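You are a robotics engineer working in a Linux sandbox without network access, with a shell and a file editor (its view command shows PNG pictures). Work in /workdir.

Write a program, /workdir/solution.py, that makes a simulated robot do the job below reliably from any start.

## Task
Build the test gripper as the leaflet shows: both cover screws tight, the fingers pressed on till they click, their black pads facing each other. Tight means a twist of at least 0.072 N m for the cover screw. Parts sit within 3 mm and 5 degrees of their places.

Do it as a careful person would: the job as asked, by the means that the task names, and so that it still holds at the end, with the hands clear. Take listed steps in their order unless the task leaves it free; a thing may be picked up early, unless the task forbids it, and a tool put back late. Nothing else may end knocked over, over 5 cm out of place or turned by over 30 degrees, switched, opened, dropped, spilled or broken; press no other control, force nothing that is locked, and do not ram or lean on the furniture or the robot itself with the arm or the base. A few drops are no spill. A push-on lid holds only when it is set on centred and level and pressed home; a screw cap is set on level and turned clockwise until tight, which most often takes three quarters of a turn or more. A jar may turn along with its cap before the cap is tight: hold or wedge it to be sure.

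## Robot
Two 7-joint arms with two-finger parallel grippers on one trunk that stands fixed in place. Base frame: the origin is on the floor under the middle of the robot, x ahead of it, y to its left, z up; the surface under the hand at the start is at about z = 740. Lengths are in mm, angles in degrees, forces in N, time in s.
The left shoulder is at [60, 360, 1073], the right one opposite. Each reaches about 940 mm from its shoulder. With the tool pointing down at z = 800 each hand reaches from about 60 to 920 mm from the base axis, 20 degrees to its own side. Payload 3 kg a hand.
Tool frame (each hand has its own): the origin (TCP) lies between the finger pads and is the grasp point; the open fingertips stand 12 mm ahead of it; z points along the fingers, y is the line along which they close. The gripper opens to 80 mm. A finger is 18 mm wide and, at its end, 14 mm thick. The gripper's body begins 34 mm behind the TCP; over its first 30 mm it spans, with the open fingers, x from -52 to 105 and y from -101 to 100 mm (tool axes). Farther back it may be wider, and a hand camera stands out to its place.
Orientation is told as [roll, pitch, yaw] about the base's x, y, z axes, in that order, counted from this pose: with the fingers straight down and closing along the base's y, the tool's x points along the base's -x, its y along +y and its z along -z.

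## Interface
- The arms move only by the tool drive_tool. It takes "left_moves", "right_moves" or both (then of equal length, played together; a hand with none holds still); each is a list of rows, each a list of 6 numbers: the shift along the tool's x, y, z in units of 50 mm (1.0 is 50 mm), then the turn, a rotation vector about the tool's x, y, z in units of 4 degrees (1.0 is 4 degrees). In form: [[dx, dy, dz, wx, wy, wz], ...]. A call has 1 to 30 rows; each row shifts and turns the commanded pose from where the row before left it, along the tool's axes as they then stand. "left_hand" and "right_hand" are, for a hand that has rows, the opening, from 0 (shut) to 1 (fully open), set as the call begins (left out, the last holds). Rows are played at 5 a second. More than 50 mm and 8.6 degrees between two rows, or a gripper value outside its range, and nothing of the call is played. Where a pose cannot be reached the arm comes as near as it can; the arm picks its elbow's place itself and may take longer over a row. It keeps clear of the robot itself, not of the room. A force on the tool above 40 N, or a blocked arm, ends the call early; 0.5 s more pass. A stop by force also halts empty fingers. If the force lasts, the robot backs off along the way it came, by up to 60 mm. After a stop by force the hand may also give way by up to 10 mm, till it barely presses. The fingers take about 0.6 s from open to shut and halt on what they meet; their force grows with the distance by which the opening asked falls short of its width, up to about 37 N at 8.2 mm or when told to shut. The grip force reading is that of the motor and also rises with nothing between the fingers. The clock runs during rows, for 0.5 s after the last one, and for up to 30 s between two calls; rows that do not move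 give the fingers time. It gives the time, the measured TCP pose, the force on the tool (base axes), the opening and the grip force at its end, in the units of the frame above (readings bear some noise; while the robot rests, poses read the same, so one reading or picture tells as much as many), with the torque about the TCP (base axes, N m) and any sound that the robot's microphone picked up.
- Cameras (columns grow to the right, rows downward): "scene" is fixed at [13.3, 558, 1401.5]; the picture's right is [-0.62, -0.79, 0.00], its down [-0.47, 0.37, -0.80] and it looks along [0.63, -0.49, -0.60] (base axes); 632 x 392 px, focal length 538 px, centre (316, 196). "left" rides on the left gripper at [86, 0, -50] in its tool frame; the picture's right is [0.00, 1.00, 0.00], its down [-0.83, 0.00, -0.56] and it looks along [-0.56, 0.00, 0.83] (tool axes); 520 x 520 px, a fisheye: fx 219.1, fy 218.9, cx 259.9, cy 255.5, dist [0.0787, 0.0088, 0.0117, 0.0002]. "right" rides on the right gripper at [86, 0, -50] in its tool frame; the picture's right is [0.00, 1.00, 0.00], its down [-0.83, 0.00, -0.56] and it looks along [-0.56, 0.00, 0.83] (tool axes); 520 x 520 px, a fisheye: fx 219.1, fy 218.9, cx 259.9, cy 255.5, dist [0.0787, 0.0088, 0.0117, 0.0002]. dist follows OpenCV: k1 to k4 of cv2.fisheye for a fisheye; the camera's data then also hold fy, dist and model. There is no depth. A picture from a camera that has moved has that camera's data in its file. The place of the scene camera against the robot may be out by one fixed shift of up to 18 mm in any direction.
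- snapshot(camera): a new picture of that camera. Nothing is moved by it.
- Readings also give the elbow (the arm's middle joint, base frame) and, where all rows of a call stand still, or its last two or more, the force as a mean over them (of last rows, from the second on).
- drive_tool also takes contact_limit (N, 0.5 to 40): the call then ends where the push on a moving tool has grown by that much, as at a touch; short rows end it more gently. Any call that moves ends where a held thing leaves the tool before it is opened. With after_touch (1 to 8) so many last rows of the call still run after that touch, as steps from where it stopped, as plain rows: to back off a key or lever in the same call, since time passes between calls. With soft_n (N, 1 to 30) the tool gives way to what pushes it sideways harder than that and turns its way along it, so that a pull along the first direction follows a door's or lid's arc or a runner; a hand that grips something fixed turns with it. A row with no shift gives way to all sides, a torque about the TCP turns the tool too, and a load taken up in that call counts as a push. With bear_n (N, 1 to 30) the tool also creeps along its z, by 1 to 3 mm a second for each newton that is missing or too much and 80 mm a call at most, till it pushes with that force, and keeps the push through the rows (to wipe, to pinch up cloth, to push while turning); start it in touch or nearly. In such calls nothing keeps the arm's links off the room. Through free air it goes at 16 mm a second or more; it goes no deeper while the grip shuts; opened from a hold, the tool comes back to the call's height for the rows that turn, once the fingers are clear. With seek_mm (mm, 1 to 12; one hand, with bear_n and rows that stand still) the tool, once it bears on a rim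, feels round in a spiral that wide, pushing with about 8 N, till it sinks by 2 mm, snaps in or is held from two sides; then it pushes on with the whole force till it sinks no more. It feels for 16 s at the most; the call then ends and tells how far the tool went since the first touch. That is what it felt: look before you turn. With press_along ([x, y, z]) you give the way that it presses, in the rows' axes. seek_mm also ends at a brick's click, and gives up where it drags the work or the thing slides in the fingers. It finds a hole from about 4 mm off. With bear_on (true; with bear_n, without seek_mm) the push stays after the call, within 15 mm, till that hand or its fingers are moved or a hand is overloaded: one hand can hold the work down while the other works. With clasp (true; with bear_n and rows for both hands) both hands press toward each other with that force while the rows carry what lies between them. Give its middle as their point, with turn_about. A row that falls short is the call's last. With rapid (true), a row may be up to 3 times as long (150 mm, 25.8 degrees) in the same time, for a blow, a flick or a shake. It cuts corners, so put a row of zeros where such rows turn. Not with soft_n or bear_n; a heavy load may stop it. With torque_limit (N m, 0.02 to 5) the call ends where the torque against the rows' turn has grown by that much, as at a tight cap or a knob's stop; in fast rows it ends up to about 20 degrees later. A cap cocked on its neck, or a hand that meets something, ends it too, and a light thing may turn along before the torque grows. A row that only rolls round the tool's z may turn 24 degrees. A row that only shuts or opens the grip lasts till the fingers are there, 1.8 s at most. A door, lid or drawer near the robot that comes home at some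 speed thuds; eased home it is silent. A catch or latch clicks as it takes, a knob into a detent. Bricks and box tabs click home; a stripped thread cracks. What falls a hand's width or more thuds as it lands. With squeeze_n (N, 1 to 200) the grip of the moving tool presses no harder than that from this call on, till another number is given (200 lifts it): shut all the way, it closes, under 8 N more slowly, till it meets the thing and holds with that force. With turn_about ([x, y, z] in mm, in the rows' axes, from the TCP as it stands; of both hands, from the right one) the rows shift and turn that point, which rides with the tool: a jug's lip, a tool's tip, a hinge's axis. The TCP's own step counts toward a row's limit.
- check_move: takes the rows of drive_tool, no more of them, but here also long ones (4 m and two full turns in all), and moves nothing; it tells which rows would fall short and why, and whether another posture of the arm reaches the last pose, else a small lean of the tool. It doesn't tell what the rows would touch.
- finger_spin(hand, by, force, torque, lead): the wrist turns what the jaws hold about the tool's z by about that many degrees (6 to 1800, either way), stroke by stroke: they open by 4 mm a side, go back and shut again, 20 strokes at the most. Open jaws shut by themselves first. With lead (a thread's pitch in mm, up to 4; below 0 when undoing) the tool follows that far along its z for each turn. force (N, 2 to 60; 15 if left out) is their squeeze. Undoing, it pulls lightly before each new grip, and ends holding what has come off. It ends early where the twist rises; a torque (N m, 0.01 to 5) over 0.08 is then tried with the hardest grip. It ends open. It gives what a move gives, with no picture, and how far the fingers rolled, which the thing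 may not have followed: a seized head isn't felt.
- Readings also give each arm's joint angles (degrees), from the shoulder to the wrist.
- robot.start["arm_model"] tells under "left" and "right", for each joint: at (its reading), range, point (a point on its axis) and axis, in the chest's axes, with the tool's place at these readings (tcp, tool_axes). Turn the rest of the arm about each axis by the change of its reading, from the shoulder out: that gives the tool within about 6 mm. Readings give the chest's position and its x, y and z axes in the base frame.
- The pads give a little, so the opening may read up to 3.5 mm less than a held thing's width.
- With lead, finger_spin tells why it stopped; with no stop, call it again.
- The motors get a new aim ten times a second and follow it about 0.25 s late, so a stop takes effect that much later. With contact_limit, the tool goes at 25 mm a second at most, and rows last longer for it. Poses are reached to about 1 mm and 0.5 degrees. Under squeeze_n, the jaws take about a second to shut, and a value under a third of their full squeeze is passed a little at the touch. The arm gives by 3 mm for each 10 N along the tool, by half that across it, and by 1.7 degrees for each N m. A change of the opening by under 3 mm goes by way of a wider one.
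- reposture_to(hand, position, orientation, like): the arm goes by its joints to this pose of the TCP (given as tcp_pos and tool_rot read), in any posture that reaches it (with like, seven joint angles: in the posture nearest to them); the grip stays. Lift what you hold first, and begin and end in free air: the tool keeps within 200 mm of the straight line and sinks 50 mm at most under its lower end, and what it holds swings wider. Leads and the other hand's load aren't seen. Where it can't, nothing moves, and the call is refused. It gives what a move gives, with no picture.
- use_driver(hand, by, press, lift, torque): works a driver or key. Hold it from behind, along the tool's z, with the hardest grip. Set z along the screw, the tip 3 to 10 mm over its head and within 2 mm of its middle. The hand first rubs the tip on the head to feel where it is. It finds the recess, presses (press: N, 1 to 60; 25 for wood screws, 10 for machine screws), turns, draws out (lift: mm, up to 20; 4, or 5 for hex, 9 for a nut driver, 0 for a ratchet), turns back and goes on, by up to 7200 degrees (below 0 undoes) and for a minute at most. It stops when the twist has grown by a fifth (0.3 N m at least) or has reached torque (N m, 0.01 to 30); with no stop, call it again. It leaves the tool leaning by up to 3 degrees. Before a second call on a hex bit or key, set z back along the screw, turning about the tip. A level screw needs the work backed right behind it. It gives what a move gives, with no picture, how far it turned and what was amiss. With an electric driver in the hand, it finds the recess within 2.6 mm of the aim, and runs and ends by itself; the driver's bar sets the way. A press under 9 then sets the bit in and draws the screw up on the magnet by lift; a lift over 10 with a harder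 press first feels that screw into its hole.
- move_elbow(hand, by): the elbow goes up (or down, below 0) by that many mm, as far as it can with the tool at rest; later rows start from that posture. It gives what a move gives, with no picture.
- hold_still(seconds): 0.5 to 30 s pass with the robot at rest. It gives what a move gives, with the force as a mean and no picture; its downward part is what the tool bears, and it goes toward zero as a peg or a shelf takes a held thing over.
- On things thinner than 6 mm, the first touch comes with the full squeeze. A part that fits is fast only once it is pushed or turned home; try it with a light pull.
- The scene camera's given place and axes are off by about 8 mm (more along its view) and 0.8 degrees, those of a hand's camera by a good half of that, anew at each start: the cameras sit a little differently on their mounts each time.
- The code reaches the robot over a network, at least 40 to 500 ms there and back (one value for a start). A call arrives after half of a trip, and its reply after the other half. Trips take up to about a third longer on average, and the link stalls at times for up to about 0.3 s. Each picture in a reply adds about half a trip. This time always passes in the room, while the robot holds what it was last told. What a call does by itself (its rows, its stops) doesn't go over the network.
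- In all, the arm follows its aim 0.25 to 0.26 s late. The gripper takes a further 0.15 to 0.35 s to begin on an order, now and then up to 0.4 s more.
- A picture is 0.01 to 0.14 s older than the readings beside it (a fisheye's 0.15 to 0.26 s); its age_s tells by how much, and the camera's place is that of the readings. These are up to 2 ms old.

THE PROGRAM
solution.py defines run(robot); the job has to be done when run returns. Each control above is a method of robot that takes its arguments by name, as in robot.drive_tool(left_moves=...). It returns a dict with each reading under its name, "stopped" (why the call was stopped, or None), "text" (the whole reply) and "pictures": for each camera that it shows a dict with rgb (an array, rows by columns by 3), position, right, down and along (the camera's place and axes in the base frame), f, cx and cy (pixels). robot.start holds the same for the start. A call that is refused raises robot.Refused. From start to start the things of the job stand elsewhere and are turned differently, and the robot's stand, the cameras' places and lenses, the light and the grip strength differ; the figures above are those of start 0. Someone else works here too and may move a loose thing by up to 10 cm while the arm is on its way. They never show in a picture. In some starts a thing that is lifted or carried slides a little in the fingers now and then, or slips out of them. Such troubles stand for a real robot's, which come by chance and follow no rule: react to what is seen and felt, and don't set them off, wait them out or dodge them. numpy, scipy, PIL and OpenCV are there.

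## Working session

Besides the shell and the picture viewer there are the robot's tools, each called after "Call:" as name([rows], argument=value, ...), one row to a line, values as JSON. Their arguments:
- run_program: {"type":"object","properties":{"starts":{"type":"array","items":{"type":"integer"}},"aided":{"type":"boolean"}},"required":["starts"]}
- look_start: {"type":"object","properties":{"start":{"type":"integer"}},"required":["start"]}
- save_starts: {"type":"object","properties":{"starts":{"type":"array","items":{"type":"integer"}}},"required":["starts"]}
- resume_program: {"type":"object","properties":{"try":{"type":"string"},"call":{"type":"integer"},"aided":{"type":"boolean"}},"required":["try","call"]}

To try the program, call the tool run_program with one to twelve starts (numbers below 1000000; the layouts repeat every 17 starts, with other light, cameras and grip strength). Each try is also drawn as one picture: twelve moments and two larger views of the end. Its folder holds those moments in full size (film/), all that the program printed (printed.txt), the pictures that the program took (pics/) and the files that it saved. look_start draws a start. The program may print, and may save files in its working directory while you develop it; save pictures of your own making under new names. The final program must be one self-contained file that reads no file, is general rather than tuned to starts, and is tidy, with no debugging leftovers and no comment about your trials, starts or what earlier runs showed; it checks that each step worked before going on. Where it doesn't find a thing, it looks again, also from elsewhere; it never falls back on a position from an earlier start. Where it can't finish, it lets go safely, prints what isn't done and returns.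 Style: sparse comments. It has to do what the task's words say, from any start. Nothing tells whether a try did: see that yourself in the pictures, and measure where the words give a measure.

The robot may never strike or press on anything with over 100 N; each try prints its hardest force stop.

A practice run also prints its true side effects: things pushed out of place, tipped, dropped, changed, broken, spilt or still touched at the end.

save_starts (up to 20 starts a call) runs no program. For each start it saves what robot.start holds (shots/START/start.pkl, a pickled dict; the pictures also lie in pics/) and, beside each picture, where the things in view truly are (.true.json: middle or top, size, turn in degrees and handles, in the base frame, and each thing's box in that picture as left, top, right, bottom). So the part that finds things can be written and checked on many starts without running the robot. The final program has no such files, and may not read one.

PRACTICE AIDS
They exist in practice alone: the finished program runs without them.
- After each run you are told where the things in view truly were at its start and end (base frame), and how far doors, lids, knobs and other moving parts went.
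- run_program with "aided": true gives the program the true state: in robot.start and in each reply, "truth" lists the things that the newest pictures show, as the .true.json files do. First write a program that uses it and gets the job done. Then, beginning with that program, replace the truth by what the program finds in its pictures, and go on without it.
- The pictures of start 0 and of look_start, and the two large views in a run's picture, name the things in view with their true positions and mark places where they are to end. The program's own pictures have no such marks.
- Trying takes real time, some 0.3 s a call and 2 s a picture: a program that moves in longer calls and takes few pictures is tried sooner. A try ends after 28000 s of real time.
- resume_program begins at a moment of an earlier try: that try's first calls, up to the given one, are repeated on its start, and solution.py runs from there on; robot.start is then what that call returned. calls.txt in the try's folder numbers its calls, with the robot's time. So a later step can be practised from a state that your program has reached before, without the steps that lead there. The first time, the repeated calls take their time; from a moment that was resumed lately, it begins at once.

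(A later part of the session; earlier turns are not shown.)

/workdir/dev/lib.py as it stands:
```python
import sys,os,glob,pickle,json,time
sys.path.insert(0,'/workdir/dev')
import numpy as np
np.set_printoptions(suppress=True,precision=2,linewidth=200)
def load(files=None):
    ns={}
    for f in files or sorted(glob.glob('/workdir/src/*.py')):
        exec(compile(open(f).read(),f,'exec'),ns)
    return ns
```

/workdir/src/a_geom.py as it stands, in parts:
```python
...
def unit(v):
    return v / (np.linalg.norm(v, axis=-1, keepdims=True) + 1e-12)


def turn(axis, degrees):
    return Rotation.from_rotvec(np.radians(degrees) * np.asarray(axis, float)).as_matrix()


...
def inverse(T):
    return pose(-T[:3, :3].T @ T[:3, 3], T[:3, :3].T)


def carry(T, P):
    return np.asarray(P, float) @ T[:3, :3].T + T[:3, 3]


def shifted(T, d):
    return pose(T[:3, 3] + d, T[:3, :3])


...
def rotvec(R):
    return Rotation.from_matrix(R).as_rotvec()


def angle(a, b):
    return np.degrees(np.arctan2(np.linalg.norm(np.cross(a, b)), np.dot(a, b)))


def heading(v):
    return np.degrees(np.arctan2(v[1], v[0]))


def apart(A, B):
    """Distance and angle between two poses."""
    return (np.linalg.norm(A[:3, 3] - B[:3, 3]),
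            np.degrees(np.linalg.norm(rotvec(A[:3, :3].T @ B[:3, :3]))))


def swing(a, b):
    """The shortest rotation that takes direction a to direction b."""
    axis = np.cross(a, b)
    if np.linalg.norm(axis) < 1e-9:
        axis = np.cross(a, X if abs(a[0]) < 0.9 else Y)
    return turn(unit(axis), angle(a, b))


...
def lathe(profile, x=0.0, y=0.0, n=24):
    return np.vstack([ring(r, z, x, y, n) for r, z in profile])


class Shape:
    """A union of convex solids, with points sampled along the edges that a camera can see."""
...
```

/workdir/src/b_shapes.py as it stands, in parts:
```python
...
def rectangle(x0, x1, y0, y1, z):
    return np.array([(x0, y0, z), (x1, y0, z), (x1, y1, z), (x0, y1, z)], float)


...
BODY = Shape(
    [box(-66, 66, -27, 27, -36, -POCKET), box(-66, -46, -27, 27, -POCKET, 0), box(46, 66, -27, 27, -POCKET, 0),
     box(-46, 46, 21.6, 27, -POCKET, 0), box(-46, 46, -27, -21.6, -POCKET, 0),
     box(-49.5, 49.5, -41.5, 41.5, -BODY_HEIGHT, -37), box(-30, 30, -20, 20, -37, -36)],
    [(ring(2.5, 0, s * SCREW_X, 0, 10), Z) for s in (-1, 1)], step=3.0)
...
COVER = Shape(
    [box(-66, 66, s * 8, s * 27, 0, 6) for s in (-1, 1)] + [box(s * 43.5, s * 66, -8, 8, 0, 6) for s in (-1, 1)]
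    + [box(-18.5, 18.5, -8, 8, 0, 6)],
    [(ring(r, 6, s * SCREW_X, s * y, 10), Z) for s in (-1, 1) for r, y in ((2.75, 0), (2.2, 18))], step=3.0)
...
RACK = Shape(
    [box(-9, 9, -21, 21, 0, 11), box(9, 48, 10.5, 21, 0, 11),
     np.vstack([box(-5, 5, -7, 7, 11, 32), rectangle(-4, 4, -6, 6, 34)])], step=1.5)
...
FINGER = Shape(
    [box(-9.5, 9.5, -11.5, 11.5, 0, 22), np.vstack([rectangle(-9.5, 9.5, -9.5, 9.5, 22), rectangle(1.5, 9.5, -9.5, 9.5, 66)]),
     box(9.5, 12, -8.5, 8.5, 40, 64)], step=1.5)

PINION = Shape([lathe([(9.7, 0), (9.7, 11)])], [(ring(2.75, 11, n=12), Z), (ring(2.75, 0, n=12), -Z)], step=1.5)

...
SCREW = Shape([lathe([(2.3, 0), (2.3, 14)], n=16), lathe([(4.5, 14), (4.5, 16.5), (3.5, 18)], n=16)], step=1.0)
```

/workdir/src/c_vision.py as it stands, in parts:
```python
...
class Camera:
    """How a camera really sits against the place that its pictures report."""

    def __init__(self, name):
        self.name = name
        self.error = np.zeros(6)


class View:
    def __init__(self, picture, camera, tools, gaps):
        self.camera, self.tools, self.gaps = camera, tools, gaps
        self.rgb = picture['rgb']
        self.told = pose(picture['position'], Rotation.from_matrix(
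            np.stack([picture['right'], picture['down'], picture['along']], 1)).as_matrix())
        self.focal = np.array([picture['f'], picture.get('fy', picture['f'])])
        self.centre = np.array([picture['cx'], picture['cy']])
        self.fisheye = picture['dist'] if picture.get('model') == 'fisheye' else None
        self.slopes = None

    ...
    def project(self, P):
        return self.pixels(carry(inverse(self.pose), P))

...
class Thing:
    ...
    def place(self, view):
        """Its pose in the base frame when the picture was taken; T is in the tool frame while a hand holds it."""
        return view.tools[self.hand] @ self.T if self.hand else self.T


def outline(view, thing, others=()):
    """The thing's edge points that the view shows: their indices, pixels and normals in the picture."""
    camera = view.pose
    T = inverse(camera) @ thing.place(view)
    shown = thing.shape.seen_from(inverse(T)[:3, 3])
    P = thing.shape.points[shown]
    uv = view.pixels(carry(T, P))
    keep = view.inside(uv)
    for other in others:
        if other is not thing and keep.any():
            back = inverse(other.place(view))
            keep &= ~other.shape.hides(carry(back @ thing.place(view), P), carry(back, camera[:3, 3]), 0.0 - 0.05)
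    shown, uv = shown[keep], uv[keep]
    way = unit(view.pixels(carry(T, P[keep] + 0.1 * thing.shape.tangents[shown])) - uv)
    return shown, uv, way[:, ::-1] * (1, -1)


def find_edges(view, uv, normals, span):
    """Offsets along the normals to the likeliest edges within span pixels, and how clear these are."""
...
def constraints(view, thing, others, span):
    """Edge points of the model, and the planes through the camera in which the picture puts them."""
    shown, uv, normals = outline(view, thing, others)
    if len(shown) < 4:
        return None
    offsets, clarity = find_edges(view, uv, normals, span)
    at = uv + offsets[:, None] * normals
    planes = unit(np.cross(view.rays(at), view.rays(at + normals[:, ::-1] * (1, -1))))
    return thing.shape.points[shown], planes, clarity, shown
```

Call:
run_program(starts=[0], aided=true)

```text
start 0: the program ran to its end; ended at 72 s after 70 calls; force stops 0; side effects: none; picture: runs/005_start0/film.png
truly, at the start (base frame, mm): gripper body middle [655.0, -81.0, 776.0], turned -180.0 degrees; pinion middle [698.0, 45.0, 755.0], turned -175.0 degrees; red cover middle [640.0, -230.0, 761.0], turned -90.0 degrees; jaw rack middle [477.0, 299.0, 763.0], turned -156.0 degrees; jaw rack middle [641.0, 134.0, 767.0], turned -160.0 degrees; gripper finger middle [634.0, 67.0, 783.0], turned -148.0 degrees; cover screw middle [430.0, -98.0, 759.0], turned 1.0 degrees; gripper finger middle [645.0, 314.0, 773.0], turned -7.0 degrees; cover screw middle [536.0, 55.0, 759.0], turned -106.0 degrees; kit screwdriver middle [470.0, -200.0, 765.0], turned -90.0 degrees; gripper kit board middle [545.0, -30.0, 749.0], turned -90.0 degrees; leaflet middle [884.0, -83.0, 873.0], turned -83.0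 degrees
truly, at the end (base frame, mm): gripper body middle [655.0, -81.0, 776.0], turned -180.0 degrees; pinion middle [698.0, 45.0, 755.0], turned -175.0 degrees; red cover middle [640.0, -230.0, 761.0], turned -90.0 degrees; jaw rack middle [477.0, 299.0, 763.0], turned -156.0 degrees; jaw rack middle [641.0, 134.0, 767.0], turned -160.0 degrees; gripper finger middle [634.0, 67.0, 783.0], turned -148.0 degrees; cover screw middle [430.0, -98.0, 759.0], turned 1.0 degrees; gripper finger middle [645.0, 314.0, 773.0], turned -7.0 degrees; cover screw middle [536.0, 55.0, 759.0], turned -106.0 degrees; gripper kit board middle [545.0, -30.0, 749.0], turned -90.0 degrees; kit screwdriver middle [470.0, -200.0, 765.0], turned -90.0 degrees; leaflet middle [884.0, -83.0, 873.0], turned -83.0 degrees
0, 0.0) (0.7, 1.1, 0.9, 0.0, 0.0, 0.0) (0.0, -0.1, -0.2, 0.0, 0.0, 0.0) (-0.1, -0.1, -0.2, 0.0, 0.0, 0.0) (-0.1, -0.1, -0.2, 0.0, 0.0, 0.0) 59.6
noise [([-0.4, 0.8, 0.4], [0.0, 0.03, 0.0]), ([-0.8, 0.0, -0.4], [-0.01, -0.03, 0.02]), ([-0.4, 0.2, -0.1], [-0.02, -0.01, -0.01]), ([0.2, -0.5, -0.8], [0.0, -0.03, 0.0]), ([-0.1, -0.1, 0.2], [0.01, -0.01, -0.03]), ([-0.1, -0.2, 0.4], [-0.03, -0.02, 0.01])]
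{'stopped': None, 'text': 'right hand would fall short: row 1 (row 1: the arm is stretched; short by 126.0 mm and 0.0 degrees; no clear posture reaches the last pose from here)', 'right hand would fall short': 'row 1 (row 1: the arm is stretched; short by 126.0 mm and 0.0 degrees; no clear posture reaches the last pose from here)', 'truth': [{'name': 'gripper body', 'centre': [655.0, -81.0, 776.0], 'size': [132.0, 84.0, 52.0], 'yaw': -180.0, 'tilt': 0, 'foot_top_z': [750.0, 801.0]}, {'name': 'pinion', 'centre': [698.0, 45.0, 755.0], 'size': [20.0, 20.0, 11.0], 'yaw': -175.0, 'tilt': 0, 'foot_top_z': [750.0, 761.0]}, {'name': 'red cover', 'centre': [640.0, -230.0, 761.0], 'size': [132.0, 54.0, 6.0], 'yaw': -90.0, 'tilt': 0, 'foot_top_z': [758.0, 764.0]}, {'name': 'jaw rack', 'centre': [477.0, 299.0, 763.0], 'size': [57.0, 42.0, 34.0], 'yaw': -156.0, 'tilt': 13, 'foot_top_z': [740.0, 786.0]}, {'name': 'jaw rack', 'centre': [641.0, 134.0, 767.0], 'size': [57.0, 42.0, 34.0], 'yaw': -160.0, 'tilt': 0, 'foot_top_z': [750.0, 784.0]}, {'name': 'gripper finger', 'centre': [634.0, 67.0, 783.0], 'size': [22.0, 23.0, 66.0], 'yaw': -148.0, 'tilt': 0, 'foot_top_z': [750.0, 816.0]}, {'name': 'cover screw', 'centre': [430.0, -98.0, 759.0], 'size': [9.0, 9.0, 18.0], 'yaw': 1.0, 'tilt': 0, 'foot_top_z': [750.0, 768.0]}, {'name': 'gripper finger', 'centre': [645.0, 314.0, 773.0], 'size': [22.0, 23.0, 66.0], 'yaw': -7.0, 'tilt': 0, 'foot_top_z': [740.0, 806.0]}, {'name': 'cover screw', 'centre': [536.0, 55.0, 759.0], 'size': [9.0, 9.0, 18.0], 'yaw': -106.0, 'tilt': 0, 'foot_top_z': [750.0, 768.0]}, {'name': 'gripper kit board', 'centre': [545.0, -30.0, 749.0], 'size': [620.0, 320.0, 18.0], 'yaw': -90.0, 'tilt': 0, 'foot_top_z': [740.0, 758.0]}, {'name': 'kit screwdriver', 'centre': [470.0,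 -200.0, 765.0], 'size': [204.0, 34.0, 31.0], 'yaw': -90.0, 'tilt': 0, 'foot_top_z': [750.0, 781.0], 'handles': [[470.0, -144.0, 765.0]]}, {'name': 'leaflet', 'centre': [884.0, -83.0, 873.0], 'size': [420.0, 193.0, 265.0], 'yaw': -83.0, 'tilt': 0, 'foot_top_z': [740.0, 1005.0]}], 'pictures': {}}
```

```bash
cd /workdir; cat runs/005*/printed.txt
```

```text
go right [ 550. -100.  900.] err [-2.5 -0.1 -0.4] [-0.2  0.1  0. ] F [0.5, -0.2, 0.2] gap 80.1 t 1.6 pics []
zero [(-2.8, -0.1, -0.6, 0.0, 0.0, 0.0), (-2.7, -0.1, -0.6, 0.0, 0.0, 0.0), (-2.7, -0.1, -0.6, 0.0, 0.0, 0.0), (-2.7, -0.1, -0.6, 0.0, 0.0, 0.0)]
y+.3 [(-2.7, -0.1, -0.6), (-1.2, 0.3, -0.4), (-0.1, 0.3, -0.4), (0.0, 0.4, -0.3), (-0.3, 1.9, -0.6), (-0.3, 1.8, -0.6), (-0.3, 1.8, -0.6), (-0.3, 1.8, -0.6), (-0.3, 1.8, -0.6), (0.2, 2.7, -0.5), (-0.3, 3.3, -0.2), (-0.2, 3.2, -0.3)]
y-.3 [(-0.3, 3.2, -0.3), (-0.9, 2.2, -0.3), (-0.2, 1.7, -0.4), (-0.2, 1.7, -0.4), (-0.1, 1.7, -0.4), (-0.1, 1.7, -0.4), (-0.1, 1.9, 0.9), (-0.9, 0.9, -0.5), (-0.8, 0.9, -0.4), (-0.1, 0.2, -0.2), (-0.1, 0.2, -0.2), (-0.1, 0.2, -0.2)]
x+2 [(1.2, -0.3, -0.3), (3.6, -0.1, -0.2), (5.7, -0.6, -0.4), (7.2, -0.4, -0.2), (9.4, -1.0, -0.2)]
x-2 [(8.1, -0.2, -0.5), (6.0, -0.4, -0.6), (4.6, -0.7, -0.7), (2.2, 0.1, 0.4), (0.1, 0.4, 0.6)]
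z-2 [(0.1, 0.5, -2.5), (0.1, 0.4, -3.4), (0.2, 0.3, -5.8), (0.3, 0.4, -7.3), (-0.4, -0.2, -9.8)]
z+2 [(0.0, -0.2, -7.6), (-0.4, -0.2, -5.6), (-0.4, -0.2, -3.4), (-0.3, -0.1, -1.5), (-0.3, 0.0, 0.7)]
back&forth [(-0.6, 29.8, -1.8), (-0.3, -1.4, -0.9), (-0.9, 28.7, -3.0), (-0.4, -0.5, -1.2), (0.4, 28.9, -0.1), (1.4, -1.4, -0.7), (0.0, 29.5, -0.6), (-0.6, -1.0, -0.8)]
servo
(-0.1, 0.0, 0.0, 0.0, 0.0, 0.0) (-0.2, -0.1, -0.1, 0.0, 0.0, 0.0) (0.7, 1.1, 0.9, 0.0, 0.0, 0.0) (0.0, -0.1, -0.2, 0.0, 0.0, 0.0) (-0.1, -0.1, -0.2, 0.0, 0.0, 0.0) (-0.1, -0.1, -0.2, 0.0, 0.0, 0.0) 59.6
noise [([-0.4, 0.8, 0.4], [0.0, 0.03, 0.0]), ([-0.8, 0.0, -0.4], [-0.01, -0.03, 0.02]), ([-0.4, 0.2, -0.1], [-0.02, -0.01, -0.01]), ([0.2, -0.5, -0.8], [0.0, -0.03, 0.0]), ([-0.1, -0.1, 0.2], [0.01, -0.01, -0.03]), ([-0.1, -0.2, 0.4], [-0.03, -0.02, 0.01])]
{'stopped': None, 'text': 'right hand would fall short: row 1 (row 1: the arm is stretched; short by 126.0 mm and 0.0 degrees; no clear posture reaches the last pose from here)', 'right hand would fall short': 'row 1 (row 1: the arm is stretched; short by 126.0 mm and 0.0 degrees; no clear posture reaches the last pose from here)', 'truth': [{'name': 'gripper body', 'centre': [655.0, -81.0, 776.0], 'size': [132.0, 84.0, 52.0], 'yaw': -180.0, 'tilt': 0, 'foot_top_z': [750.0, 801.0]}, {'name': 'pinion', 'centre': [698.0, 45.0, 755.0], 'size': [20.0, 20.0, 11.0], 'yaw': -175.0, 'tilt': 0, 'foot_top_z': [750.0, 761.0]}, {'name': 'red cover', 'centre': [640.0, -230.0, 761.0], 'size': [132.0, 54.0, 6.0], 'yaw': -90.0, 'tilt': 0, 'foot_top_z': [758.0, 764.0]}, {'name': 'jaw rack', 'centre': [477.0, 299.0, 763.0], 'size': [57.0, 42.0, 34.0], 'yaw': -156.0, 'tilt': 13, 'foot_top_z': [740.0, 786.0]}, {'name': 'jaw rack', 'centre': [641.0, 134.0, 767.0], 'size':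 [57.0, 42.0, 34.0], 'yaw': -160.0, 'tilt': 0, 'foot_top_z': [750.0, 784.0]}, {'name': 'gripper finger', 'centre': [634.0, 67.0, 783.0], 'size': [22.0, 23.0, 66.0], 'yaw': -148.0, 'tilt': 0, 'foot_top_z': [750.0, 816.0]}, {'name': 'cover screw', 'centre': [430.0, -98.0, 759.0], 'size': [9.0, 9.0, 18.0], 'yaw': 1.0, 'tilt': 0, 'foot_top_z': [750.0, 768.0]}, {'name': 'gripper finger', 'centre': [645.0, 314.0, 773.0], 'size': [22.0, 23.0, 66.0], 'yaw': -7.0, 'tilt': 0, 'foot_top_z': [740.0, 806.0]}, {'name': 'cover screw', 'centre': [536.0, 55.0, 759.0], 'size': [9.0, 9.0, 18.0], 'yaw': -106.0, 'tilt': 0, 'foot_top_z': [750.0, 768.0]}, {'name': 'gripper kit board', 'centre': [545.0, -30.0, 749.0], 'size': [620.0, 320.0, 18.0], 'yaw': -90.0, 'tilt': 0, 'foot_top_z': [740.0, 758.0]}, {'name': 'kit screwdriver', 'centre': [470.0, -200.0, 765.0], 'size': [204.0, 34.0, 31.0], 'yaw': -90.0, 'tilt': 0, 'foot_top_z': [750.0, 781.0], 'handles': [[470.0, -144.0, 765.0]]}, {'name': 'leaflet', 'centre': [884.0, -83.0, 873.0], 'size': [420.0, 193.0, 265.0], 'yaw': -83.0, 'tilt': 0, 'foot_top_z': [740.0, 1005.0]}], 'pictures': {}}
```

```bash
cd /workdir
python - <<'EOF'
import re
s=open('src/b_shapes.py').read()
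s=s.replace("box(-9.5, 9.5, -11.5, 11.5, 0, 22), np.vstack([rectangle(-9.5, 9.5, -9.5, 9.5, 22), rectangle(1.5, 9.5, -9.5, 9.5, 66)]),","box(-9.5, 9.5, -11.5, 11.5, 0, 24),\n     np.vstack([rectangle(-9.5, 9.5, -9.5, 9.5, 24), rectangle(1.6, 9.5, -9.5, 9.5, 66)]),")
s=s.replace("box(9, 48, 10.5, 21, 0, 11)","box(9, 48, 10, 21, 0, 11)")
s=s.replace("lathe([(9.7, 0), (9.7, 11)])","lathe([(9.6, 0), (9.6, 11)])")
open('src/b_shapes.py','w').write(s)
s=open('src/c_vision.py').read()
s=s.replace('''    def __init__(self, name):
        self.name = name
        self.error = np.zeros(6)
''','''    def __init__(self, name, mount):
        self.name, self.mount = name, mount
        self.error = np.zeros(6)
''').replace('"""How a camera really sits against the place that its pictures report."""','"""A camera\'s nominal mount, and how far it really sits from that."""')
s=s.replace('''        self.told = pose(picture['position'], Rotation.from_matrix(
            np.stack([picture['right'], picture['down'], picture['along']], 1)).as_matrix())
''','''        self.told = tools.get(camera.name, np.eye(4)) @ camera.mount
''').replace(", 0.0 - 0.05)",")")
s+='''

def refine(views, things, spans, slack, others=(), cameras=()):
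    """Fits the things' poses to the views, and the mounts of the given cameras with them.

    slack is how far a pose may plausibly move: three lengths and three angles, in its parent's axes.
    """
    firsts = [t.T for t in things]
    stiffness = 1 / (np.broadcast_to(slack, (len(things), 6)) * np.r_[1, 1, 1, [np.pi / 180] * 3]) ** 2
    n = 6 * (len(things) + len(cameras))
    for span in spans:
        seen = [(v, k, constraints(v, t, others, span)) for v in views for k, t in enumerate(things)]
        for _ in range(2):
            H, g = np.zeros((n, n)), np.zeros(n)
            for view, k, found in seen:
                if found is None:
                    continue
                thing, (P, planes, clarity) = things[k], found
                T = inverse(view.pose) @ thing.place(view)
                C = carry(T, P)
                scale = view.focal[0] / np.linalg.norm(C, axis=1, keepdims=True)
                residual = (C * planes * scale).sum(1)
                R = thing.T[:3, :3]
                across = planes @ T[:3, :3] @ R.T
                J = np.c_[across, np.cross((P - thing.shape.middle) @ R.T, across)]
                index = 6 * k + np.arange(6)
                if view.camera in cameras:
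                    J = np.c_[J, -planes, -np.cross(C, planes)]
                    index = np.r_[index, 6 * (len(things) + cameras.index(view.camera)) + np.arange(6)]
                J = J * scale
                weight = clarity / (1 + (residual / max(0.6, span / 3)) ** 2) ** 2 / max(1, span / 3) ** 2
                H[np.ix_(index, index)] += J.T @ (J * weight[:, None])
                g[index] += J.T @ (residual * weight)
            drift = [np.r_[carry(t.T, t.shape.middle) - carry(f, t.shape.middle), rotvec(t.T[:3, :3] @ f[:3, :3].T)]
                     for t, f in zip(things, firsts)] + [c.error for c in cameras]
            prior = np.concatenate(list(stiffness) + [1 / np.r_[[4.0] * 3, [0.008] * 3] ** 2] * len(cameras))
            steps = -np.linalg.solve(H + np.diag(prior), g + prior * np.concatenate(drift)).reshape(-1, 6)
            for thing, d in zip(things, steps):
                R = Rotation.from_rotvec(d[3:]).as_matrix() @ thing.T[:3, :3]
                thing.T = pose(carry(thing.T, thing.shape.middle) + d[:3] - R @ thing.shape.middle, R)
            for camera, d in zip(cameras, steps[len(things):]):
                camera.error = camera.error + d


def match(views, thing, others=()):
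    """The share of the thing's visible edges that the views bear out."""
    hits = []
    for view in views:
        shown, uv, normals = outline(view, thing, others)
        if len(shown) >= 4:
            offsets, clarity = find_edges(view, uv, normals, 2)
            hits.append(clarity * np.exp(-(offsets / 1.3) ** 2))
    return float(np.concatenate(hits).mean()) if hits else 0.0
'''
s=s.replace("planes, clarity, shown","planes, clarity")
open('src/c_vision.py','w').write(s)
EOF
cat > src/d_arm.py <<'EOF'


# ---------------------------------------------------------------- the arms

def tool_axes(yaw, lean=Z):
    """Tool axes for a heading, leaning so that the wrist lies along lean from the fingers."""
    return swing(Z, lean) @ turn(Z, yaw) @ DOWN


def yaw_and_lean(R):
    lean = -R[:, 2]
    return heading(-(swing(lean, Z) @ R)[:, 0]), lean


def rotations(axis, angles):
    K = np.cross(np.eye(3), axis)
    return np.eye(3) + np.sin(angles)[:, None, None] * K + (1 - np.cos(angles))[:, None, None] * (K @ K)


class Kinematics:
    def __init__(self, model, chest):
        self.at, self.limits = np.radians(model['at']), np.radians(model['range'])
        self.points, self.axes = carry(chest, model['point']), unit(np.array(model['axis']) @ chest[:3, :3].T)
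        self.tool = chest @ pose(model['tcp'], np.array(model['tool_axes']).T)
        self.shoulder = self.points[0]
        self.side = np.sign(self.axes[6, 2])

    def forward(self, q):
        R, p = np.tile(np.eye(3), (len(q), 1, 1)), np.zeros((len(q), 3))
        points, axes = [], []
        for i in range(7):
            points.append(R @ self.points[i] + p)
            axes.append(R @ self.axes[i])
            R = R @ rotations(self.axes[i], q[:, i] - self.at[i])
            p = points[-1] - R @ self.points[i]
        return R @ self.tool[:3, 3] + p, R @ self.tool[:3, :3], np.stack(points, 1), np.stack(axes, 1)

    def wrist(self, T):
        """The tool's yaw, counted the way round that the last joint can get there."""
        bearing = heading(T[:3, 3] - self.shoulder)
        middle = bearing + self.side * np.degrees(self.limits[6].mean())
        return middle + (yaw_and_lean(T[:3, :3])[0] - middle + 180) % 360 - 180

    def solve(self, poses):
        """Elbow-up joint angles for the poses, and the degrees that they leave to the nearest limit."""
        poses = np.asarray(poses)
        bearing = np.radians([heading(T[:3, 3] - self.shoulder) for T in poses])
        q = np.tile(np.radians([0, 30, 0, 100, 0, 50, 0.0]), (len(poses), 1))
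        q[:, 0] = -self.side * bearing
        q[:, 6] = self.side * (np.radians([self.wrist(T) for T in poses]) - bearing)
        for k in range(24):
            p, R, points, axes = self.forward(q)
            error = np.c_[(poses[:, :3, 3] - p) / 300, rotvec(poses[:, :3, :3] @ R.transpose(0, 2, 1))]
            J = np.concatenate([np.cross(axes, p[:, None] - points) / 300, axes], 2)
            solver = J @ np.linalg.inv(J.transpose(0, 2, 1) @ J + 2e-3 * np.eye(6))
            pull = -0.4 * q * np.eye(7)[2] * (k < 16)
            step = pull + (solver @ (error - (pull[:, None] @ J)[:, 0])[..., None])[..., 0]
            step /= np.maximum(1, np.abs(step).max(1, keepdims=True) / 0.35)
            q = np.clip(q + step, *self.limits.T)
        spare = np.degrees(np.minimum(q - self.limits[:, 0], self.limits[:, 1] - q))
        spare[:, 3] = np.minimum(spare[:, 3], np.degrees(q[:, 3]) - 27)
        return q, np.where(np.linalg.norm(error, axis=1) < 0.01, spare.min(1), -99), points


def line(A, B, step, degrees):
    distance, arc = apart(A, B)
    n = max(1, int(np.ceil(max(distance / step, arc / degrees))))
    way = rotvec(A[:3, :3].T @ B[:3, :3])
    return [pose(A[:3, 3] + (B[:3, 3] - A[:3, 3]) * s, A[:3, :3] @ Rotation.from_rotvec(way * s).as_matrix())
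            for s in np.arange(1, n + 1) / n]


def rows_through(poses):
    steps = [inverse(A) @ B for A, B in zip(poses, poses[1:])]
    return [np.r_[D[:3, 3] / 50, np.degrees(rotvec(D[:3, :3])) / 4].tolist() for D in steps]


class Arm:
    def __init__(self, rig, name):
        self.rig, self.name = rig, name
        start = rig.state
        self.model = Kinematics(start['arm_model'][name], pose(start['chest position'], np.array(start['chest axes']).T))
        self.aim = self.pose
        self.held = None

    def read(self, key):
        return np.array(self.rig.state[f'{self.name}_{key}'], float)

    @property
    def pose(self):
        return pose(self.read('tcp_pos'), Rotation.from_euler('xyz', self.read('tool_rot'), degrees=True).as_matrix() @ DOWN)

    @property
    def gap(self):
        return float(self.read('finger_gap'))

    @property
    def force(self):
        return self.read('wrist_force')

    def play(self, path, gap=None, **options):
        """Drives through the poses; tells whether it got to the last one."""
        if gap is not None:
            options[f'{self.name}_hand'] = float(np.clip(gap / 80, 0, 1))
        for first in range(0, len(path), 30):
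            part = path[first:first + 30]
            reply = self.rig.call('drive_tool', **{f'{self.name}_moves': rows_through([self.aim] + part)}, **options)
            cut = bool(reply['stopped']) or 'out of reach' in reply['text']
            self.aim = self.pose if cut or 'bear_n' in options or 'soft_n' in options else part[-1]
            if cut:
                return False
        return True

    def move(self, T, step=30.0, degrees=8.0, rest=0, **options):
        return self.play(line(self.aim, T, step, degrees) + [T] * rest, **options)

    def shift(self, d, **options):
        return self.move(shifted(self.aim, d), **options)

    def wait(self, rows=1, **options):
        return self.play([self.aim] * rows, **options)

    def settle(self, T, within=0.3, tries=5):
        """Brings the measured pose onto T, as the joints stick a little."""
        for attempt in range(tries):
            now = self.pose
            off = np.linalg.norm((now[:3, 3] - T[:3, 3]) * (1, 1, 0.5))
            if off < within * (1 + attempt / 4) and apart(now, T)[1] < 0.3:
                break
            self.aim = now if attempt or apart(now, self.aim)[0] < 0.8 else pose((now + self.aim)[:3, 3] / 2, self.aim[:3, :3])
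            self.move(T, step=3.0, degrees=1.0)

    def sweep(self, A, B, step=45.0):
        """Poses from A to B that turn the wrist the way round that it can go."""
        yaws = [self.model.wrist(T) for T in (A, B)]
        leans = [-T[:3, 2] for T in (A, B)]
        arc = np.hypot(yaws[1] - yaws[0], angle(*leans))
        n = max(1, int(np.ceil(max(apart(A, B)[0] / step, arc / 7.5))))
        return [pose(A[:3, 3] * (1 - s) + B[:3, 3] * s,
                     tool_axes(yaws[0] * (1 - s) + yaws[1] * s, unit(leans[0] * (1 - s) + leans[1] * s)))
                for s in np.arange(1, n + 1) / n]


class Rig:
    """The robot with its last readings and its cameras."""

    def __init__(self, robot):
        self.robot, self.state = robot, robot.start
        self.arms = {name: Arm(self, name) for name in HANDS}
        self.cameras = {}
        for name, picture in robot.start['pictures'].items():
            axes = Rotation.from_matrix(np.stack([picture[k] for k in ('right', 'down', 'along')], 1)).as_matrix()
            carrier = self.arms[name].pose if name in HANDS else np.eye(4)
            self.cameras[name] = Camera(name, inverse(carrier) @ pose(picture['position'], axes))

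    def call(self, control, **arguments):
        self.state = getattr(self.robot, control)(**arguments)
        return self.state

    def view(self, name, picture):
        return View(picture, self.cameras[name], {n: a.pose for n, a in self.arms.items()},
                    {n: a.gap for n, a in self.arms.items()})

    def look(self, name):
        self.call('hold_still', seconds=0.5)
        return self.view(name, self.robot.snapshot(camera=name)['pictures'][name])

    def watching(self, name, target, distance, yaw, elevation):
        """The tool pose from which its camera looks at the target, so many degrees below level."""
        mount = self.cameras[name].mount
        R = turn(Z, yaw) @ turn(Y, elevation - 90 + angle(mount[:3, 2], Z)) @ DOWN
        return pose(target - R @ (distance * mount[:3, 2] + mount[:3, 3]), R)
EOF
cat > dev/tools.py <<'EOF'
from lib import *
G=load(); globals().update(G)
def overlay(pairs,name,n=4,size=380,others=(),dots=True,pad=8):
    ims=[]
    for v,t in pairs:
        sh,uv,nn=outline(v,t,others); c=v.project(carry(t.place(v),t.shape.middle)); h=(np.abs(uv-c).max() if len(uv) else 60)+pad; s=size/2/h
        m=cv2.warpAffine(v.rgb,np.array([[s,0,size/2-s*c[0]],[0,s,size/2-s*c[1]]]),(size,size),flags=cv2.INTER_CUBIC)
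        m=(255*(m/255.)**0.7).astype(np.uint8)
        if dots:
            for p in (uv-c)*s+size/2: cv2.circle(m,(int(p[0]*16),int(p[1]*16)),12,(0,255,255),-1,cv2.LINE_AA,4)
        ims.append(m[::-1,::-1])
    tile(ims,name,n)
def tile(ims,name,n):
    ims=list(ims); n=min(n,len(ims))
    while len(ims)%n: ims.append(ims[0]*0)
    cv2.imwrite(name,np.vstack([np.hstack(ims[k:k+n]) for k in range(0,len(ims),n)])[:,:,::-1])
def ortho(v,T,w,h,res,grid=10):
    u=(np.arange(int(w/res))-(w/res-1)/2)*res; y=(np.arange(int(h/res))-(h/res-1)/2)*res
    P=T[:3,3]+u[None,:,None]*T[:3,0]-y[:,None,None]*T[:3,1]
    uv=v.project(P).astype(np.float32); m=cv2.remap(v.rgb,uv,None,cv2.INTER_CUBIC); m=(255*(m/255.)**0.7).astype(np.uint8)
    H,W=m.shape[:2]
    if grid:
        for k in range(-40,41):
            for j in range(-40,41): cv2.circle(m,(int(W/2+k*grid/res),int(H/2+j*grid/res)),1,(255,0,0) if k*j else (0,0,255),-1)
    return m
def ps(T): return '%s yaw %.1f tilt %.1f'%(T[:3,3].round(2),heading(T[:3,0]),min(angle(T[:3,2],Z),angle(T[:3,2],-Z)))
def pack(v): return dict(pic=dict(rgb=v.rgb,f=v.focal[0],fy=v.focal[1],cx=v.centre[0],cy=v.centre[1],dist=v.fisheye,model='fisheye' if v.fisheye is not None else None),cam=(v.camera.name,v.camera.mount,v.camera.error.copy()),tools=v.tools,gaps=v.gaps)
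def unpack(ds,cams=None):
    cams={} if cams is None else cams; out=[]
    for d in ds:
        n,m,e=d['cam']; c=cams.setdefault(n,Camera(n,m)); c.error=e; out.append(View(d['pic'],c,d['tools'],d['gaps']))
    return out
def odd(state): return [l for l in state['text'].split('\n') if not any(l.startswith(p) for p in ('left_','right_','chest','clock','truth','left joints','right joints'))]
def from_truth(t):
    c=np.array(t['centre']);R=turn(Z,t['yaw'])
    k,S,o={'gripper body':('body',BODY,[0,0,20.3]),'pinion':('pinion',PINION,[0,0,-5.5]),'red cover':('cover',COVER,[0,0,-3]),'jaw rack':('rack',RACK,[-19.5,0,-17]),'gripper finger':('finger',FINGER,[-1.25,0,-33]),'cover screw':('screw',SCREW,[0,0,-9])}.get(t['name'],(None,)*3)
    return k and Thing(k,S,pose(c+R@o,R))
EOF
cat > solution.py <<'EOF'
import sys; sys.path.insert(0,'/workdir/dev')
from tools import *
def run(robot):
    rig=Rig(robot); L,R=rig.arms['left'],rig.arms['right']; V=[]
    T=[from_truth(t) for t in robot.start['truth']]
    body=[t for t in T if t and t.kind=='body'][0]
    def go(a,T): 
        ok=a.play(a.sweep(a.aim,T)+[T]); 
        if not ok: print('fail',odd(rig.state))
        q,sp,_=a.model.solve([T]); print(a.name,np.degrees(q[0]).round(),a.read('joint angles').round(),sp.round())
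    for a,park in ((R,[400,-450,1050]),(L,[400,450,1050])):
        if a is R: go(L,pose([400,450,1050],DOWN))
        s=1 if a is R else -1
        for yaw,el in ((0,56),(0,85),(-60*s,60),(75*s,50),(140*s,70),(75*s,85)):
            go(a,rig.watching(a.name,body.T[:3,3],170,yaw,el)); V.append(rig.look(a.name))
        go(a,pose(park,DOWN))
    refine(V,[body],[14,10,7,5,3,2,2],[30,30,30,10,10,10],cameras=[rig.cameras[h] for h in HANDS])
    print(ps(body.T),[rig.cameras[h].error*[1,1,1,57,57,57] for h in HANDS],match(V,body))
    go(R,pose([520,-60,920],tool_axes(90)))
    c=np.array([520,-60,935.])
    go(L,rig.watching('left',c,230,-90,10)); V.append(rig.look('left'))
    R.wait(4,gap=20); V.append(rig.look('left'))
    go(R,pose([520,-60,920],tool_axes(0))); V.append(rig.look('left'))
    go(L,rig.watching('left',c,230,-90,25)); V.append(rig.look('left'))
    go(R,pose([520,-60,920],tool_axes(-90))); V.append(rig.look('left'))
    V.append(rig.look('right'))
    R.wait(4,gap=0); V.append(rig.look('right')); print(R.gap,R.read('finger_force'))
    V.append(rig.look('scene'))
    pickle.dump([pack(v) for v in V],open('views.pkl','wb'))
EOF
```

```text
(no output)
```

Call:
run_program(starts=[3], aided=true)

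```text
start 3: the program ran to its end; ended at 93 s after 62 calls; force stops 0; side effects: none; picture: runs/006_start3/film.png
truly, at the start (base frame, mm): gripper body middle [581.0, -82.0, 776.0], turned -179.0 degrees; pinion middle [417.0, -7.0, 755.0], turned 103.0 degrees; red cover middle [627.0, -304.0, 761.0], turned -90.0 degrees; jaw rack middle [674.0, 124.0, 767.0], turned 103.0 degrees; jaw rack middle [743.0, -36.0, 757.0], turned 72.0 degrees; gripper finger middle [380.0, 81.0, 783.0], turned 12.0 degrees; cover screw middle [384.0, -16.0, 759.0], turned 46.0 degrees; gripper finger middle [438.0, 194.0, 783.0], turned -129.0 degrees; cover screw middle [413.0, -87.0, 759.0], turned -17.0 degrees; kit screwdriver middle [457.0, -274.0, 765.0], turned -90.0 degrees; gripper kit board middle [531.0, -104.0, 749.0], turned -90.0 degrees
truly, at the end (base frame, mm): gripper body middle [581.0, -82.0, 776.0], turned -179.0 degrees; pinion middle [417.0, -7.0, 755.0], turned 103.0 degrees; red cover middle [627.0, -304.0, 761.0], turned -90.0 degrees; jaw rack middle [674.0, 124.0, 767.0], turned 103.0 degrees; jaw rack middle [743.0, -36.0, 757.0], turned 72.0 degrees; gripper finger middle [380.0, 81.0, 783.0], turned 12.0 degrees; cover screw middle [384.0, -16.0, 759.0], turned 46.0 degrees; gripper finger middle [438.0, 194.0, 783.0], turned -129.0 degrees; cover screw middle [413.0, -87.0, 759.0], turned -17.0 degrees; gripper kit board middle [531.0, -104.0, 749.0], turned -90.0 degrees; kit screwdriver middle [457.0, -274.0, 765.0], turned -90.0 degrees; leaflet middle [918.0, -5.0, 873.0], turned -91.0 degrees
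left [-15. -34.   0. 155.   0.  59. -15.] [  1. -35. -16. 155. -10.  60.  -6.] [19.]
right [ 28.  21.   0. 120.   0.  39.  28.] [ 14.  22.  15. 119.  -8.  40.  34.] [54.]
right [23. 42.  0. 82. 11. 83. 19.] [11. 44. 16. 82.  1. 82. 25.] [55.]
right [ 27.  22.   0. 118.   7.  40.  83.] [ 22.  22.   6. 118.   4.  40.  85.] [36.]
right [ 26.  19.   0. 124.   8.  33. -55.] [ -2.  21.  27. 124. -10.  33. -43.] [50.]
right [ 32.  20.  -1. 122. -23.  35. -90.] [  4.  23.  28. 121. -38.  40. -80.] [52.]
right [ 36.  38.  -0.  90. -18.  76. -31.] [ 22.  39.  17.  90. -28.  79. -25.] [61.]
right [-15. -34.  -0. 155.  -0.  60. -15.] [ -9. -35.  -6. 155.  -4.  60. -11.] [19.]
left [41. 34.  0. 97.  0. 49. 41.] [33. 35.  9. 97. -7. 49. 45.] [65.]
left [34. 65.  0. 43. 16. 97. 32.] [28. 65. 14. 43.  4. 97. 36.] [16.]
left [40. 35.  0. 96.  5. 48. 96.] [40. 35.  0. 96.  6. 48. 96.] [23.]
left [ 39.  31.   0. 104.   5.  40. -40.] [ 17.  34.  24. 104. -15.  41. -27.] [68.]
left [ 44.  35.  -1.  97. -19.  48. -83.] [ 22.  38.  26.  95. -38.  54. -73.] [64.]
left [ 47.  73.  -1.  27. -13. 106. -30.] [ 43.  72.  12.  30. -24. 105. -27.] [-0.]
left [-15. -34.   0. 155.   0.  59. -15.] [-26. -35.  12. 155.   8.  60. -21.] [19.]
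[581.12 -81.84 796.1 ] yaw -178.6 tilt 0.1 [array([ 1.72, -3.03,  0.16,  0.16, -0.73, -0.17]), array([-0.87,  0.88, -7.19,  0.01,  0.34, -0.19])] 0.8037460661502333
right [ 33.  12.  -0. 127.   0.  41. -57.] [ 22.  12.  11. 127.  -4.  41. -54.] [47.]
left [  23.    1.    1.  134.   66.   46. -116.] [  14.    1.   10.  134.   66.   45. -116.] [40.]
right [ 33.  12.  -0. 127.   0.  41.  33.] [ 31.  12.   2. 127.  -1.  40.  34.] [47.]
left [ 28.  -1.   0. 131.  41.  43. -90.] [ 16.  -1.  13. 130.  42.  43. -90.] [43.]
right [ 38.  12.  -5. 127.   2.  41. 119.] [ 52.  13. -19. 127.   6.  41. 118.] [-99.]
0.0 18.3
```

```bash
cd /workdir; cat > /tmp/t.py <<'EOF'
import sys; sys.path.insert(0,'/workdir/dev')
from tools import *
V=unpack(pickle.load(open('runs/006_start3/views.pkl','rb')))
def pl(v,ex,off): 
    T=v.tools['right']; return T@pose(np.array(off)+[0,0,-30],np.array([ex,-Z,np.cross(ex,-Z)]).T)
a=ortho(V[13],pl(V[13],Y,[-9,0,0]),150,100,.2)
b=ortho(V[14],pl(V[14],X,[20,24,0]),150*1.6,160,.2*1.6)
c=cv2.resize(V[17].rgb[260:460,110:410],(750,500),interpolation=cv2.INTER_CUBIC)
d=cv2.resize(V[18].rgb[260:460,110:410],(750,500),interpolation=cv2.INTER_CUBIC)
print([v.gaps for v in V[12:14]])
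tile([x[:499,:749] for x in (a,b,(255*(c/255.)**0.6).astype(np.uint8),(255*(d/255.)**0.6).astype(np.uint8))],'/tmp/a.png',2)
EOF
python /tmp/t.py
```

```text
[{'left': 79.9, 'right': 79.8}, {'left': 79.9, 'right': 19.7}]
```

View /tmp/a.png

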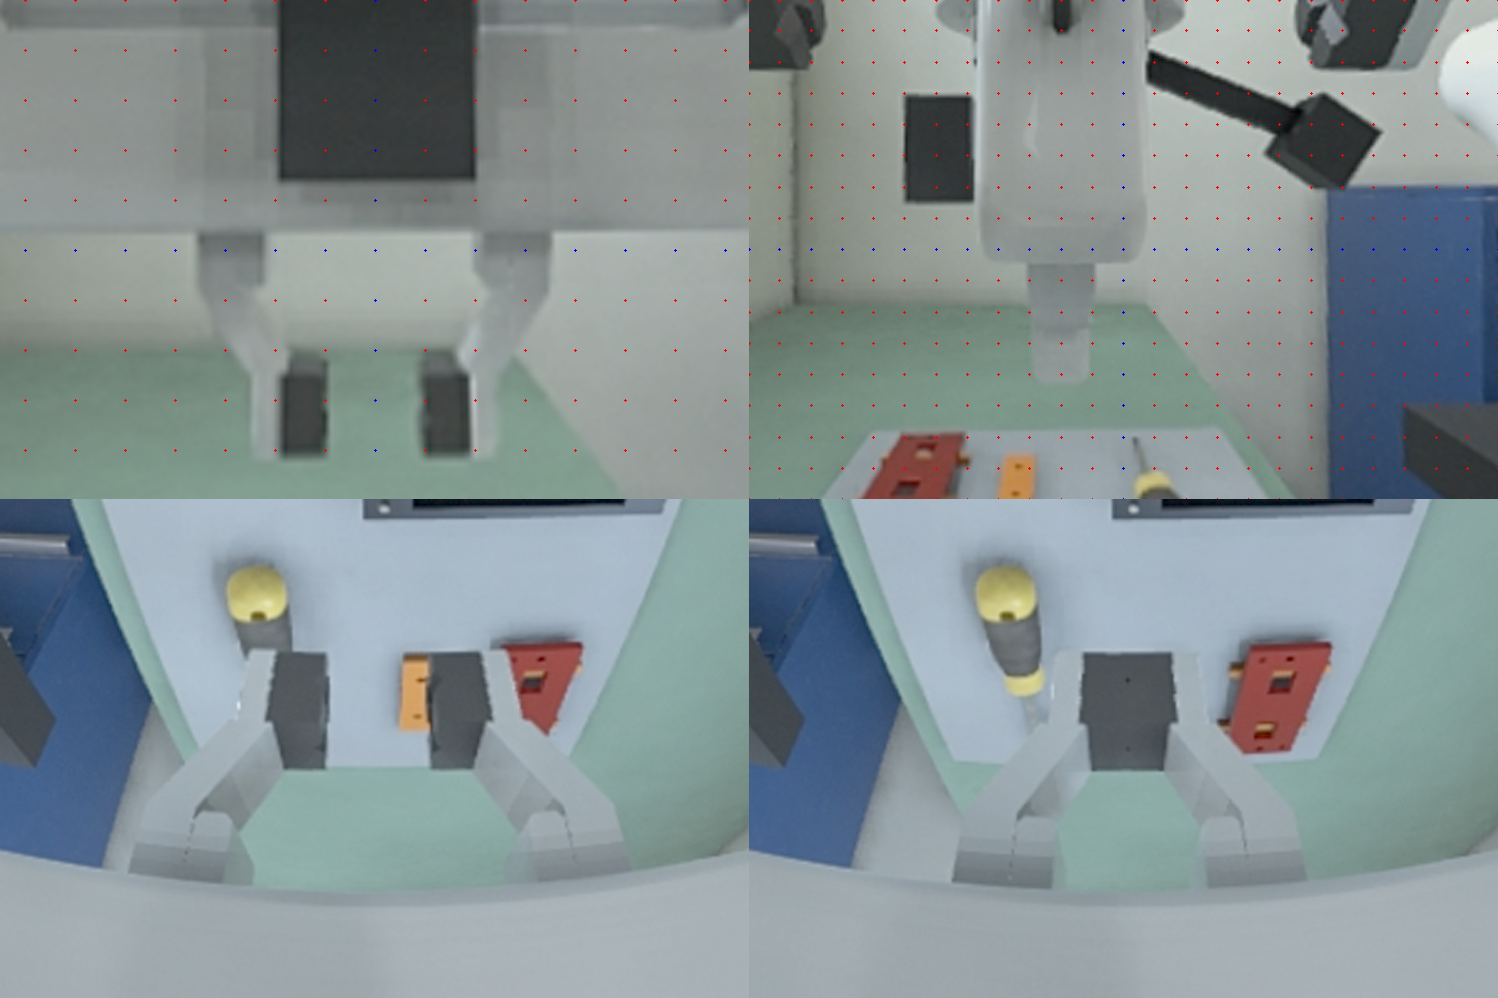

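```bash
cd /workdir && cat > dev/lib.py <<'EOF'
import sys,os,glob,pickle,json,time
sys.path.insert(0,'/workdir/dev')
import numpy as np
np.set_printoptions(suppress=True,precision=2,linewidth=200)
def load():
    import types
    m=types.ModuleType('sol'); sys.modules['sol']=m
    for f in sorted(glob.glob('/workdir/src/*.py')):
        exec(compile(open(f).read(),f,'exec'),m.__dict__)
    return m
EOF
sed -i 's/^G=load(); globals().update(G)/sol=load(); globals().update({k:v for k,v in sol.__dict__.items() if not k.startswith("__")})/' dev/tools.py
cat >> dev/tools.py <<'EOF'
class Counted:
    def __init__(s,robot,n=0): s.r=robot; s.n=n; s.start=robot.start; s.Refused=robot.Refused
    def __getattr__(s,k):
        f=getattr(s.r,k)
        def g(**a):
            s.n+=1; return f(**a)
        return g
class _P(pickle.Pickler):
    def persistent_id(s,o):
        if isinstance(o,Counted): return 'robot'
        if isinstance(o,Shape):
            for k,v in sol.__dict__.items():
                if v is o: return k
    def reducer_override(s,o):
        if isinstance(o,View): o.slopes=None
        return NotImplemented
def keep(name,obj,n=None):
    with open(name+'.pkl','wb') as f: _P(f).dump(obj)
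    if n is not None: print('CHECKPOINT',name,'call',n)
def restore(path,robot=None):
    class U(pickle.Unpickler):
        def persistent_load(s,k): return robot if k=='robot' else getattr(sol,k)
    return U(open(path,'rb')).load()
EOF
cat >> src/b_shapes.py <<'EOF'

# The robot's own hand, in its tool frame. A jaw's origin is on its pad.
JAW_SOLIDS = [box(-9, 9, 0, 9, -5.5, 11.8), box(-9, 9, 9, 14.5, -5.5, 11.8), box(-10.5, 10.5, 12, 25.5, -34, -22),
              np.vstack([rectangle(-9, 9, 7, 15, -5.5), rectangle(-10.5, 10.5, 15, 25.5, -22)])]
JAW = Shape(JAW_SOLIDS, step=1.5)
PALM = Shape([np.vstack([rectangle(-21, 21, -101, 101, -34), box(-32, 32, -104, 104, -110, -60)]),
              box(-53, -30, -50, 50, -82, -44), box(66, 106, -15, 15, -70, -31), box(30, 70, -6, 6, -90, -50),
              lathe([(50, -100), (62, -150), (62, -290)], n=10)], step=20.0)
EOF
cat > dev/ex.py <<'EOF'
from tools import *
def go(a,T,**k):
    ok=a.play(a.sweep(a.aim,T)+[T],**k)
    if not ok: print('fail',odd(a.rig.state))
def over(a,T,z=900,**k):
    p=a.aim
    if p[2,3]<z-1: a.move(pose([*p[:2,3],z],p[:3,:3]))
    go(a,pose([*T[:2,3],max(z,T[2,3])],T[:3,:3]),**k)
    if T[2,3]<z: a.move(T,rest=1)
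def jaws(name,gap):
    return [Thing('jaw',JAW,pose([0,s*gap/2,0],turn(Z,0 if s>0 else 180)),name) for s in (1,-1)]+[Thing('palm',PALM,pose(),name)]
def say(a,tag): print(tag,a.pose[:3,3].round(1),'F',a.force,'T',a.read('torque'),'gap',a.gap,a.read('finger_force'),odd(a.rig.state))
def truth(rig,kind): return [(t['centre'],t['yaw'],t['tilt']) for t in rig.state.get('truth',[]) if kind in t['name']]
def measure(a,t,yaws,el=56,d=135,flat=True,V=None):
    rig=a.rig; vs=[]
    for y in yaws:
        T=rig.watching(a.name,carry(t.T,t.shape.middle),d,y,el)
        (go if vs else over)(a,T); vs.append(rig.look(a.name))
    refine(vs,[t],[6,4,3,2,2],[5,5,.3,.2,.2,5] if flat else [5]*6,others=jaws(a.name,a.gap)[:2])
    print('measured',t.kind,ps(t.T),'match %.2f'%match(vs,t)); 
    if V is not None: V+=[(v,Thing(t.kind,t.shape,t.T)) for v in vs]
    return vs
def grab(a,t,G,gap,squeeze=200,z=880):
    over(a,shifted(G,[0,0,15]),z,gap=gap); a.move(G,step=5); a.settle(G)
    a.wait(1,gap=0,squeeze_n=squeeze); a.wait(2); say(a,'grabbed')
    h=Thing(t.kind,t.shape,inverse(a.pose)@t.T,a.name); a.shift([0,0,20],step=5); a.shift([0,0,30],rest=2); say(a,'lifted')
    return h
def inhand(a,h,V,slack=(3,.7,1,1,3,1)):
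    v=a.rig.look(a.name); b=h.T.copy(); J=jaws(a.name,a.gap)[:2]
    refine([v],[h],[5,3,2,2],slack,others=J)
    print('inhand moved',carry(h.T,h.shape.middle)-carry(b,h.shape.middle),np.degrees(rotvec(h.T[:3,:3]@b[:3,:3].T)),'match %.2f'%match([v],h,J))
    V.append((v,Thing(h.kind,h.shape,h.T,h.hand)))
EOF
cat > solution.py <<'EOF'
import sys; sys.path.insert(0,'/workdir/dev')
from ex import *
def run(robot):
    robot=Counted(robot)
    rig=Rig(robot); L,R=rig.arms['left'],rig.arms['right']; V=[]; O=[]
    T=[x for x in (from_truth(t) for t in robot.start['truth']) if x]
    get=lambda k:[t for t in T if t.kind==k]
    body=get('body')[0]
    for a,park in ((L,[400,450,1050]),(R,None)):
        if a is L: go(R,pose([400,-450,1050],DOWN))
        s=1 if a is R else -1
        for yaw,el in ((0,80),(-60*s,60),(75*s,45),(140*s,70)):
            go(a,rig.watching(a.name,body.T[:3,3],170,yaw,el)); V.append(rig.look(a.name))
        if park: go(a,pose(park,DOWN))
    refine(V,[body],[14,10,7,5,3,2,2],[30,30,30,10,10,10],cameras=[rig.cameras[h] for h in HANDS])
    print(ps(body.T),[rig.cameras[h].error*[1,1,1,57,57,57] for h in HANDS],match(V,body))
    h=grab(R,body,body.T@pose([0,0,-12],tool_axes(180)),80)
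    goal=pose([560,0,796],turn(Z,-90)); G=goal@inverse(h.T)
    go(R,shifted(G,[0,0,50])); R.move(shifted(G,[0,0,4]),rest=1); say(R,'above')
    R.shift([0,0,-8],step=2,contact_limit=6); say(R,'down')
    body.T=R.pose@h.T; R.wait(1,gap=80); R.shift([0,0,60])
    measure(R,body,[90,0],V=O)
    p=get('pinion')[0]; measure(R,p,[0,80],V=O)
    h=grab(R,p,pose(p.T[:3,3]+[0,0,14.5],tool_axes(80)),36); inhand(R,h,O,(3,.7,.3,.5,.5,.5))
    c=carry(h.T,[0,0,0]); Rt=tool_axes(0); G=pose(carry(body.T,[0,0,3])-Rt@c,Rt)
    over(R,shifted(G,[0,0,8]),880); R.move(G,step=4); R.settle(G); say(R,'over axle'); print(G[:3,3]); O.append((rig.look('right'),h))
    keep('pin',(rig,T,h),robot.n)
    R.shift([0,0,-17],step=1.5,contact_limit=6); say(R,'down'); print('pinion at',carry(inverse(body.T)@R.pose,c))
    R.wait(1,gap=32); R.shift([0,0,50]); O.append((rig.look('right'),body)); print(truth(rig,'pinion'),truth(rig,'body'))
    overlay(O,'o.png',4)
    keep('pin_done',(rig,T),robot.n)
EOF
```

```text
(no output)
```

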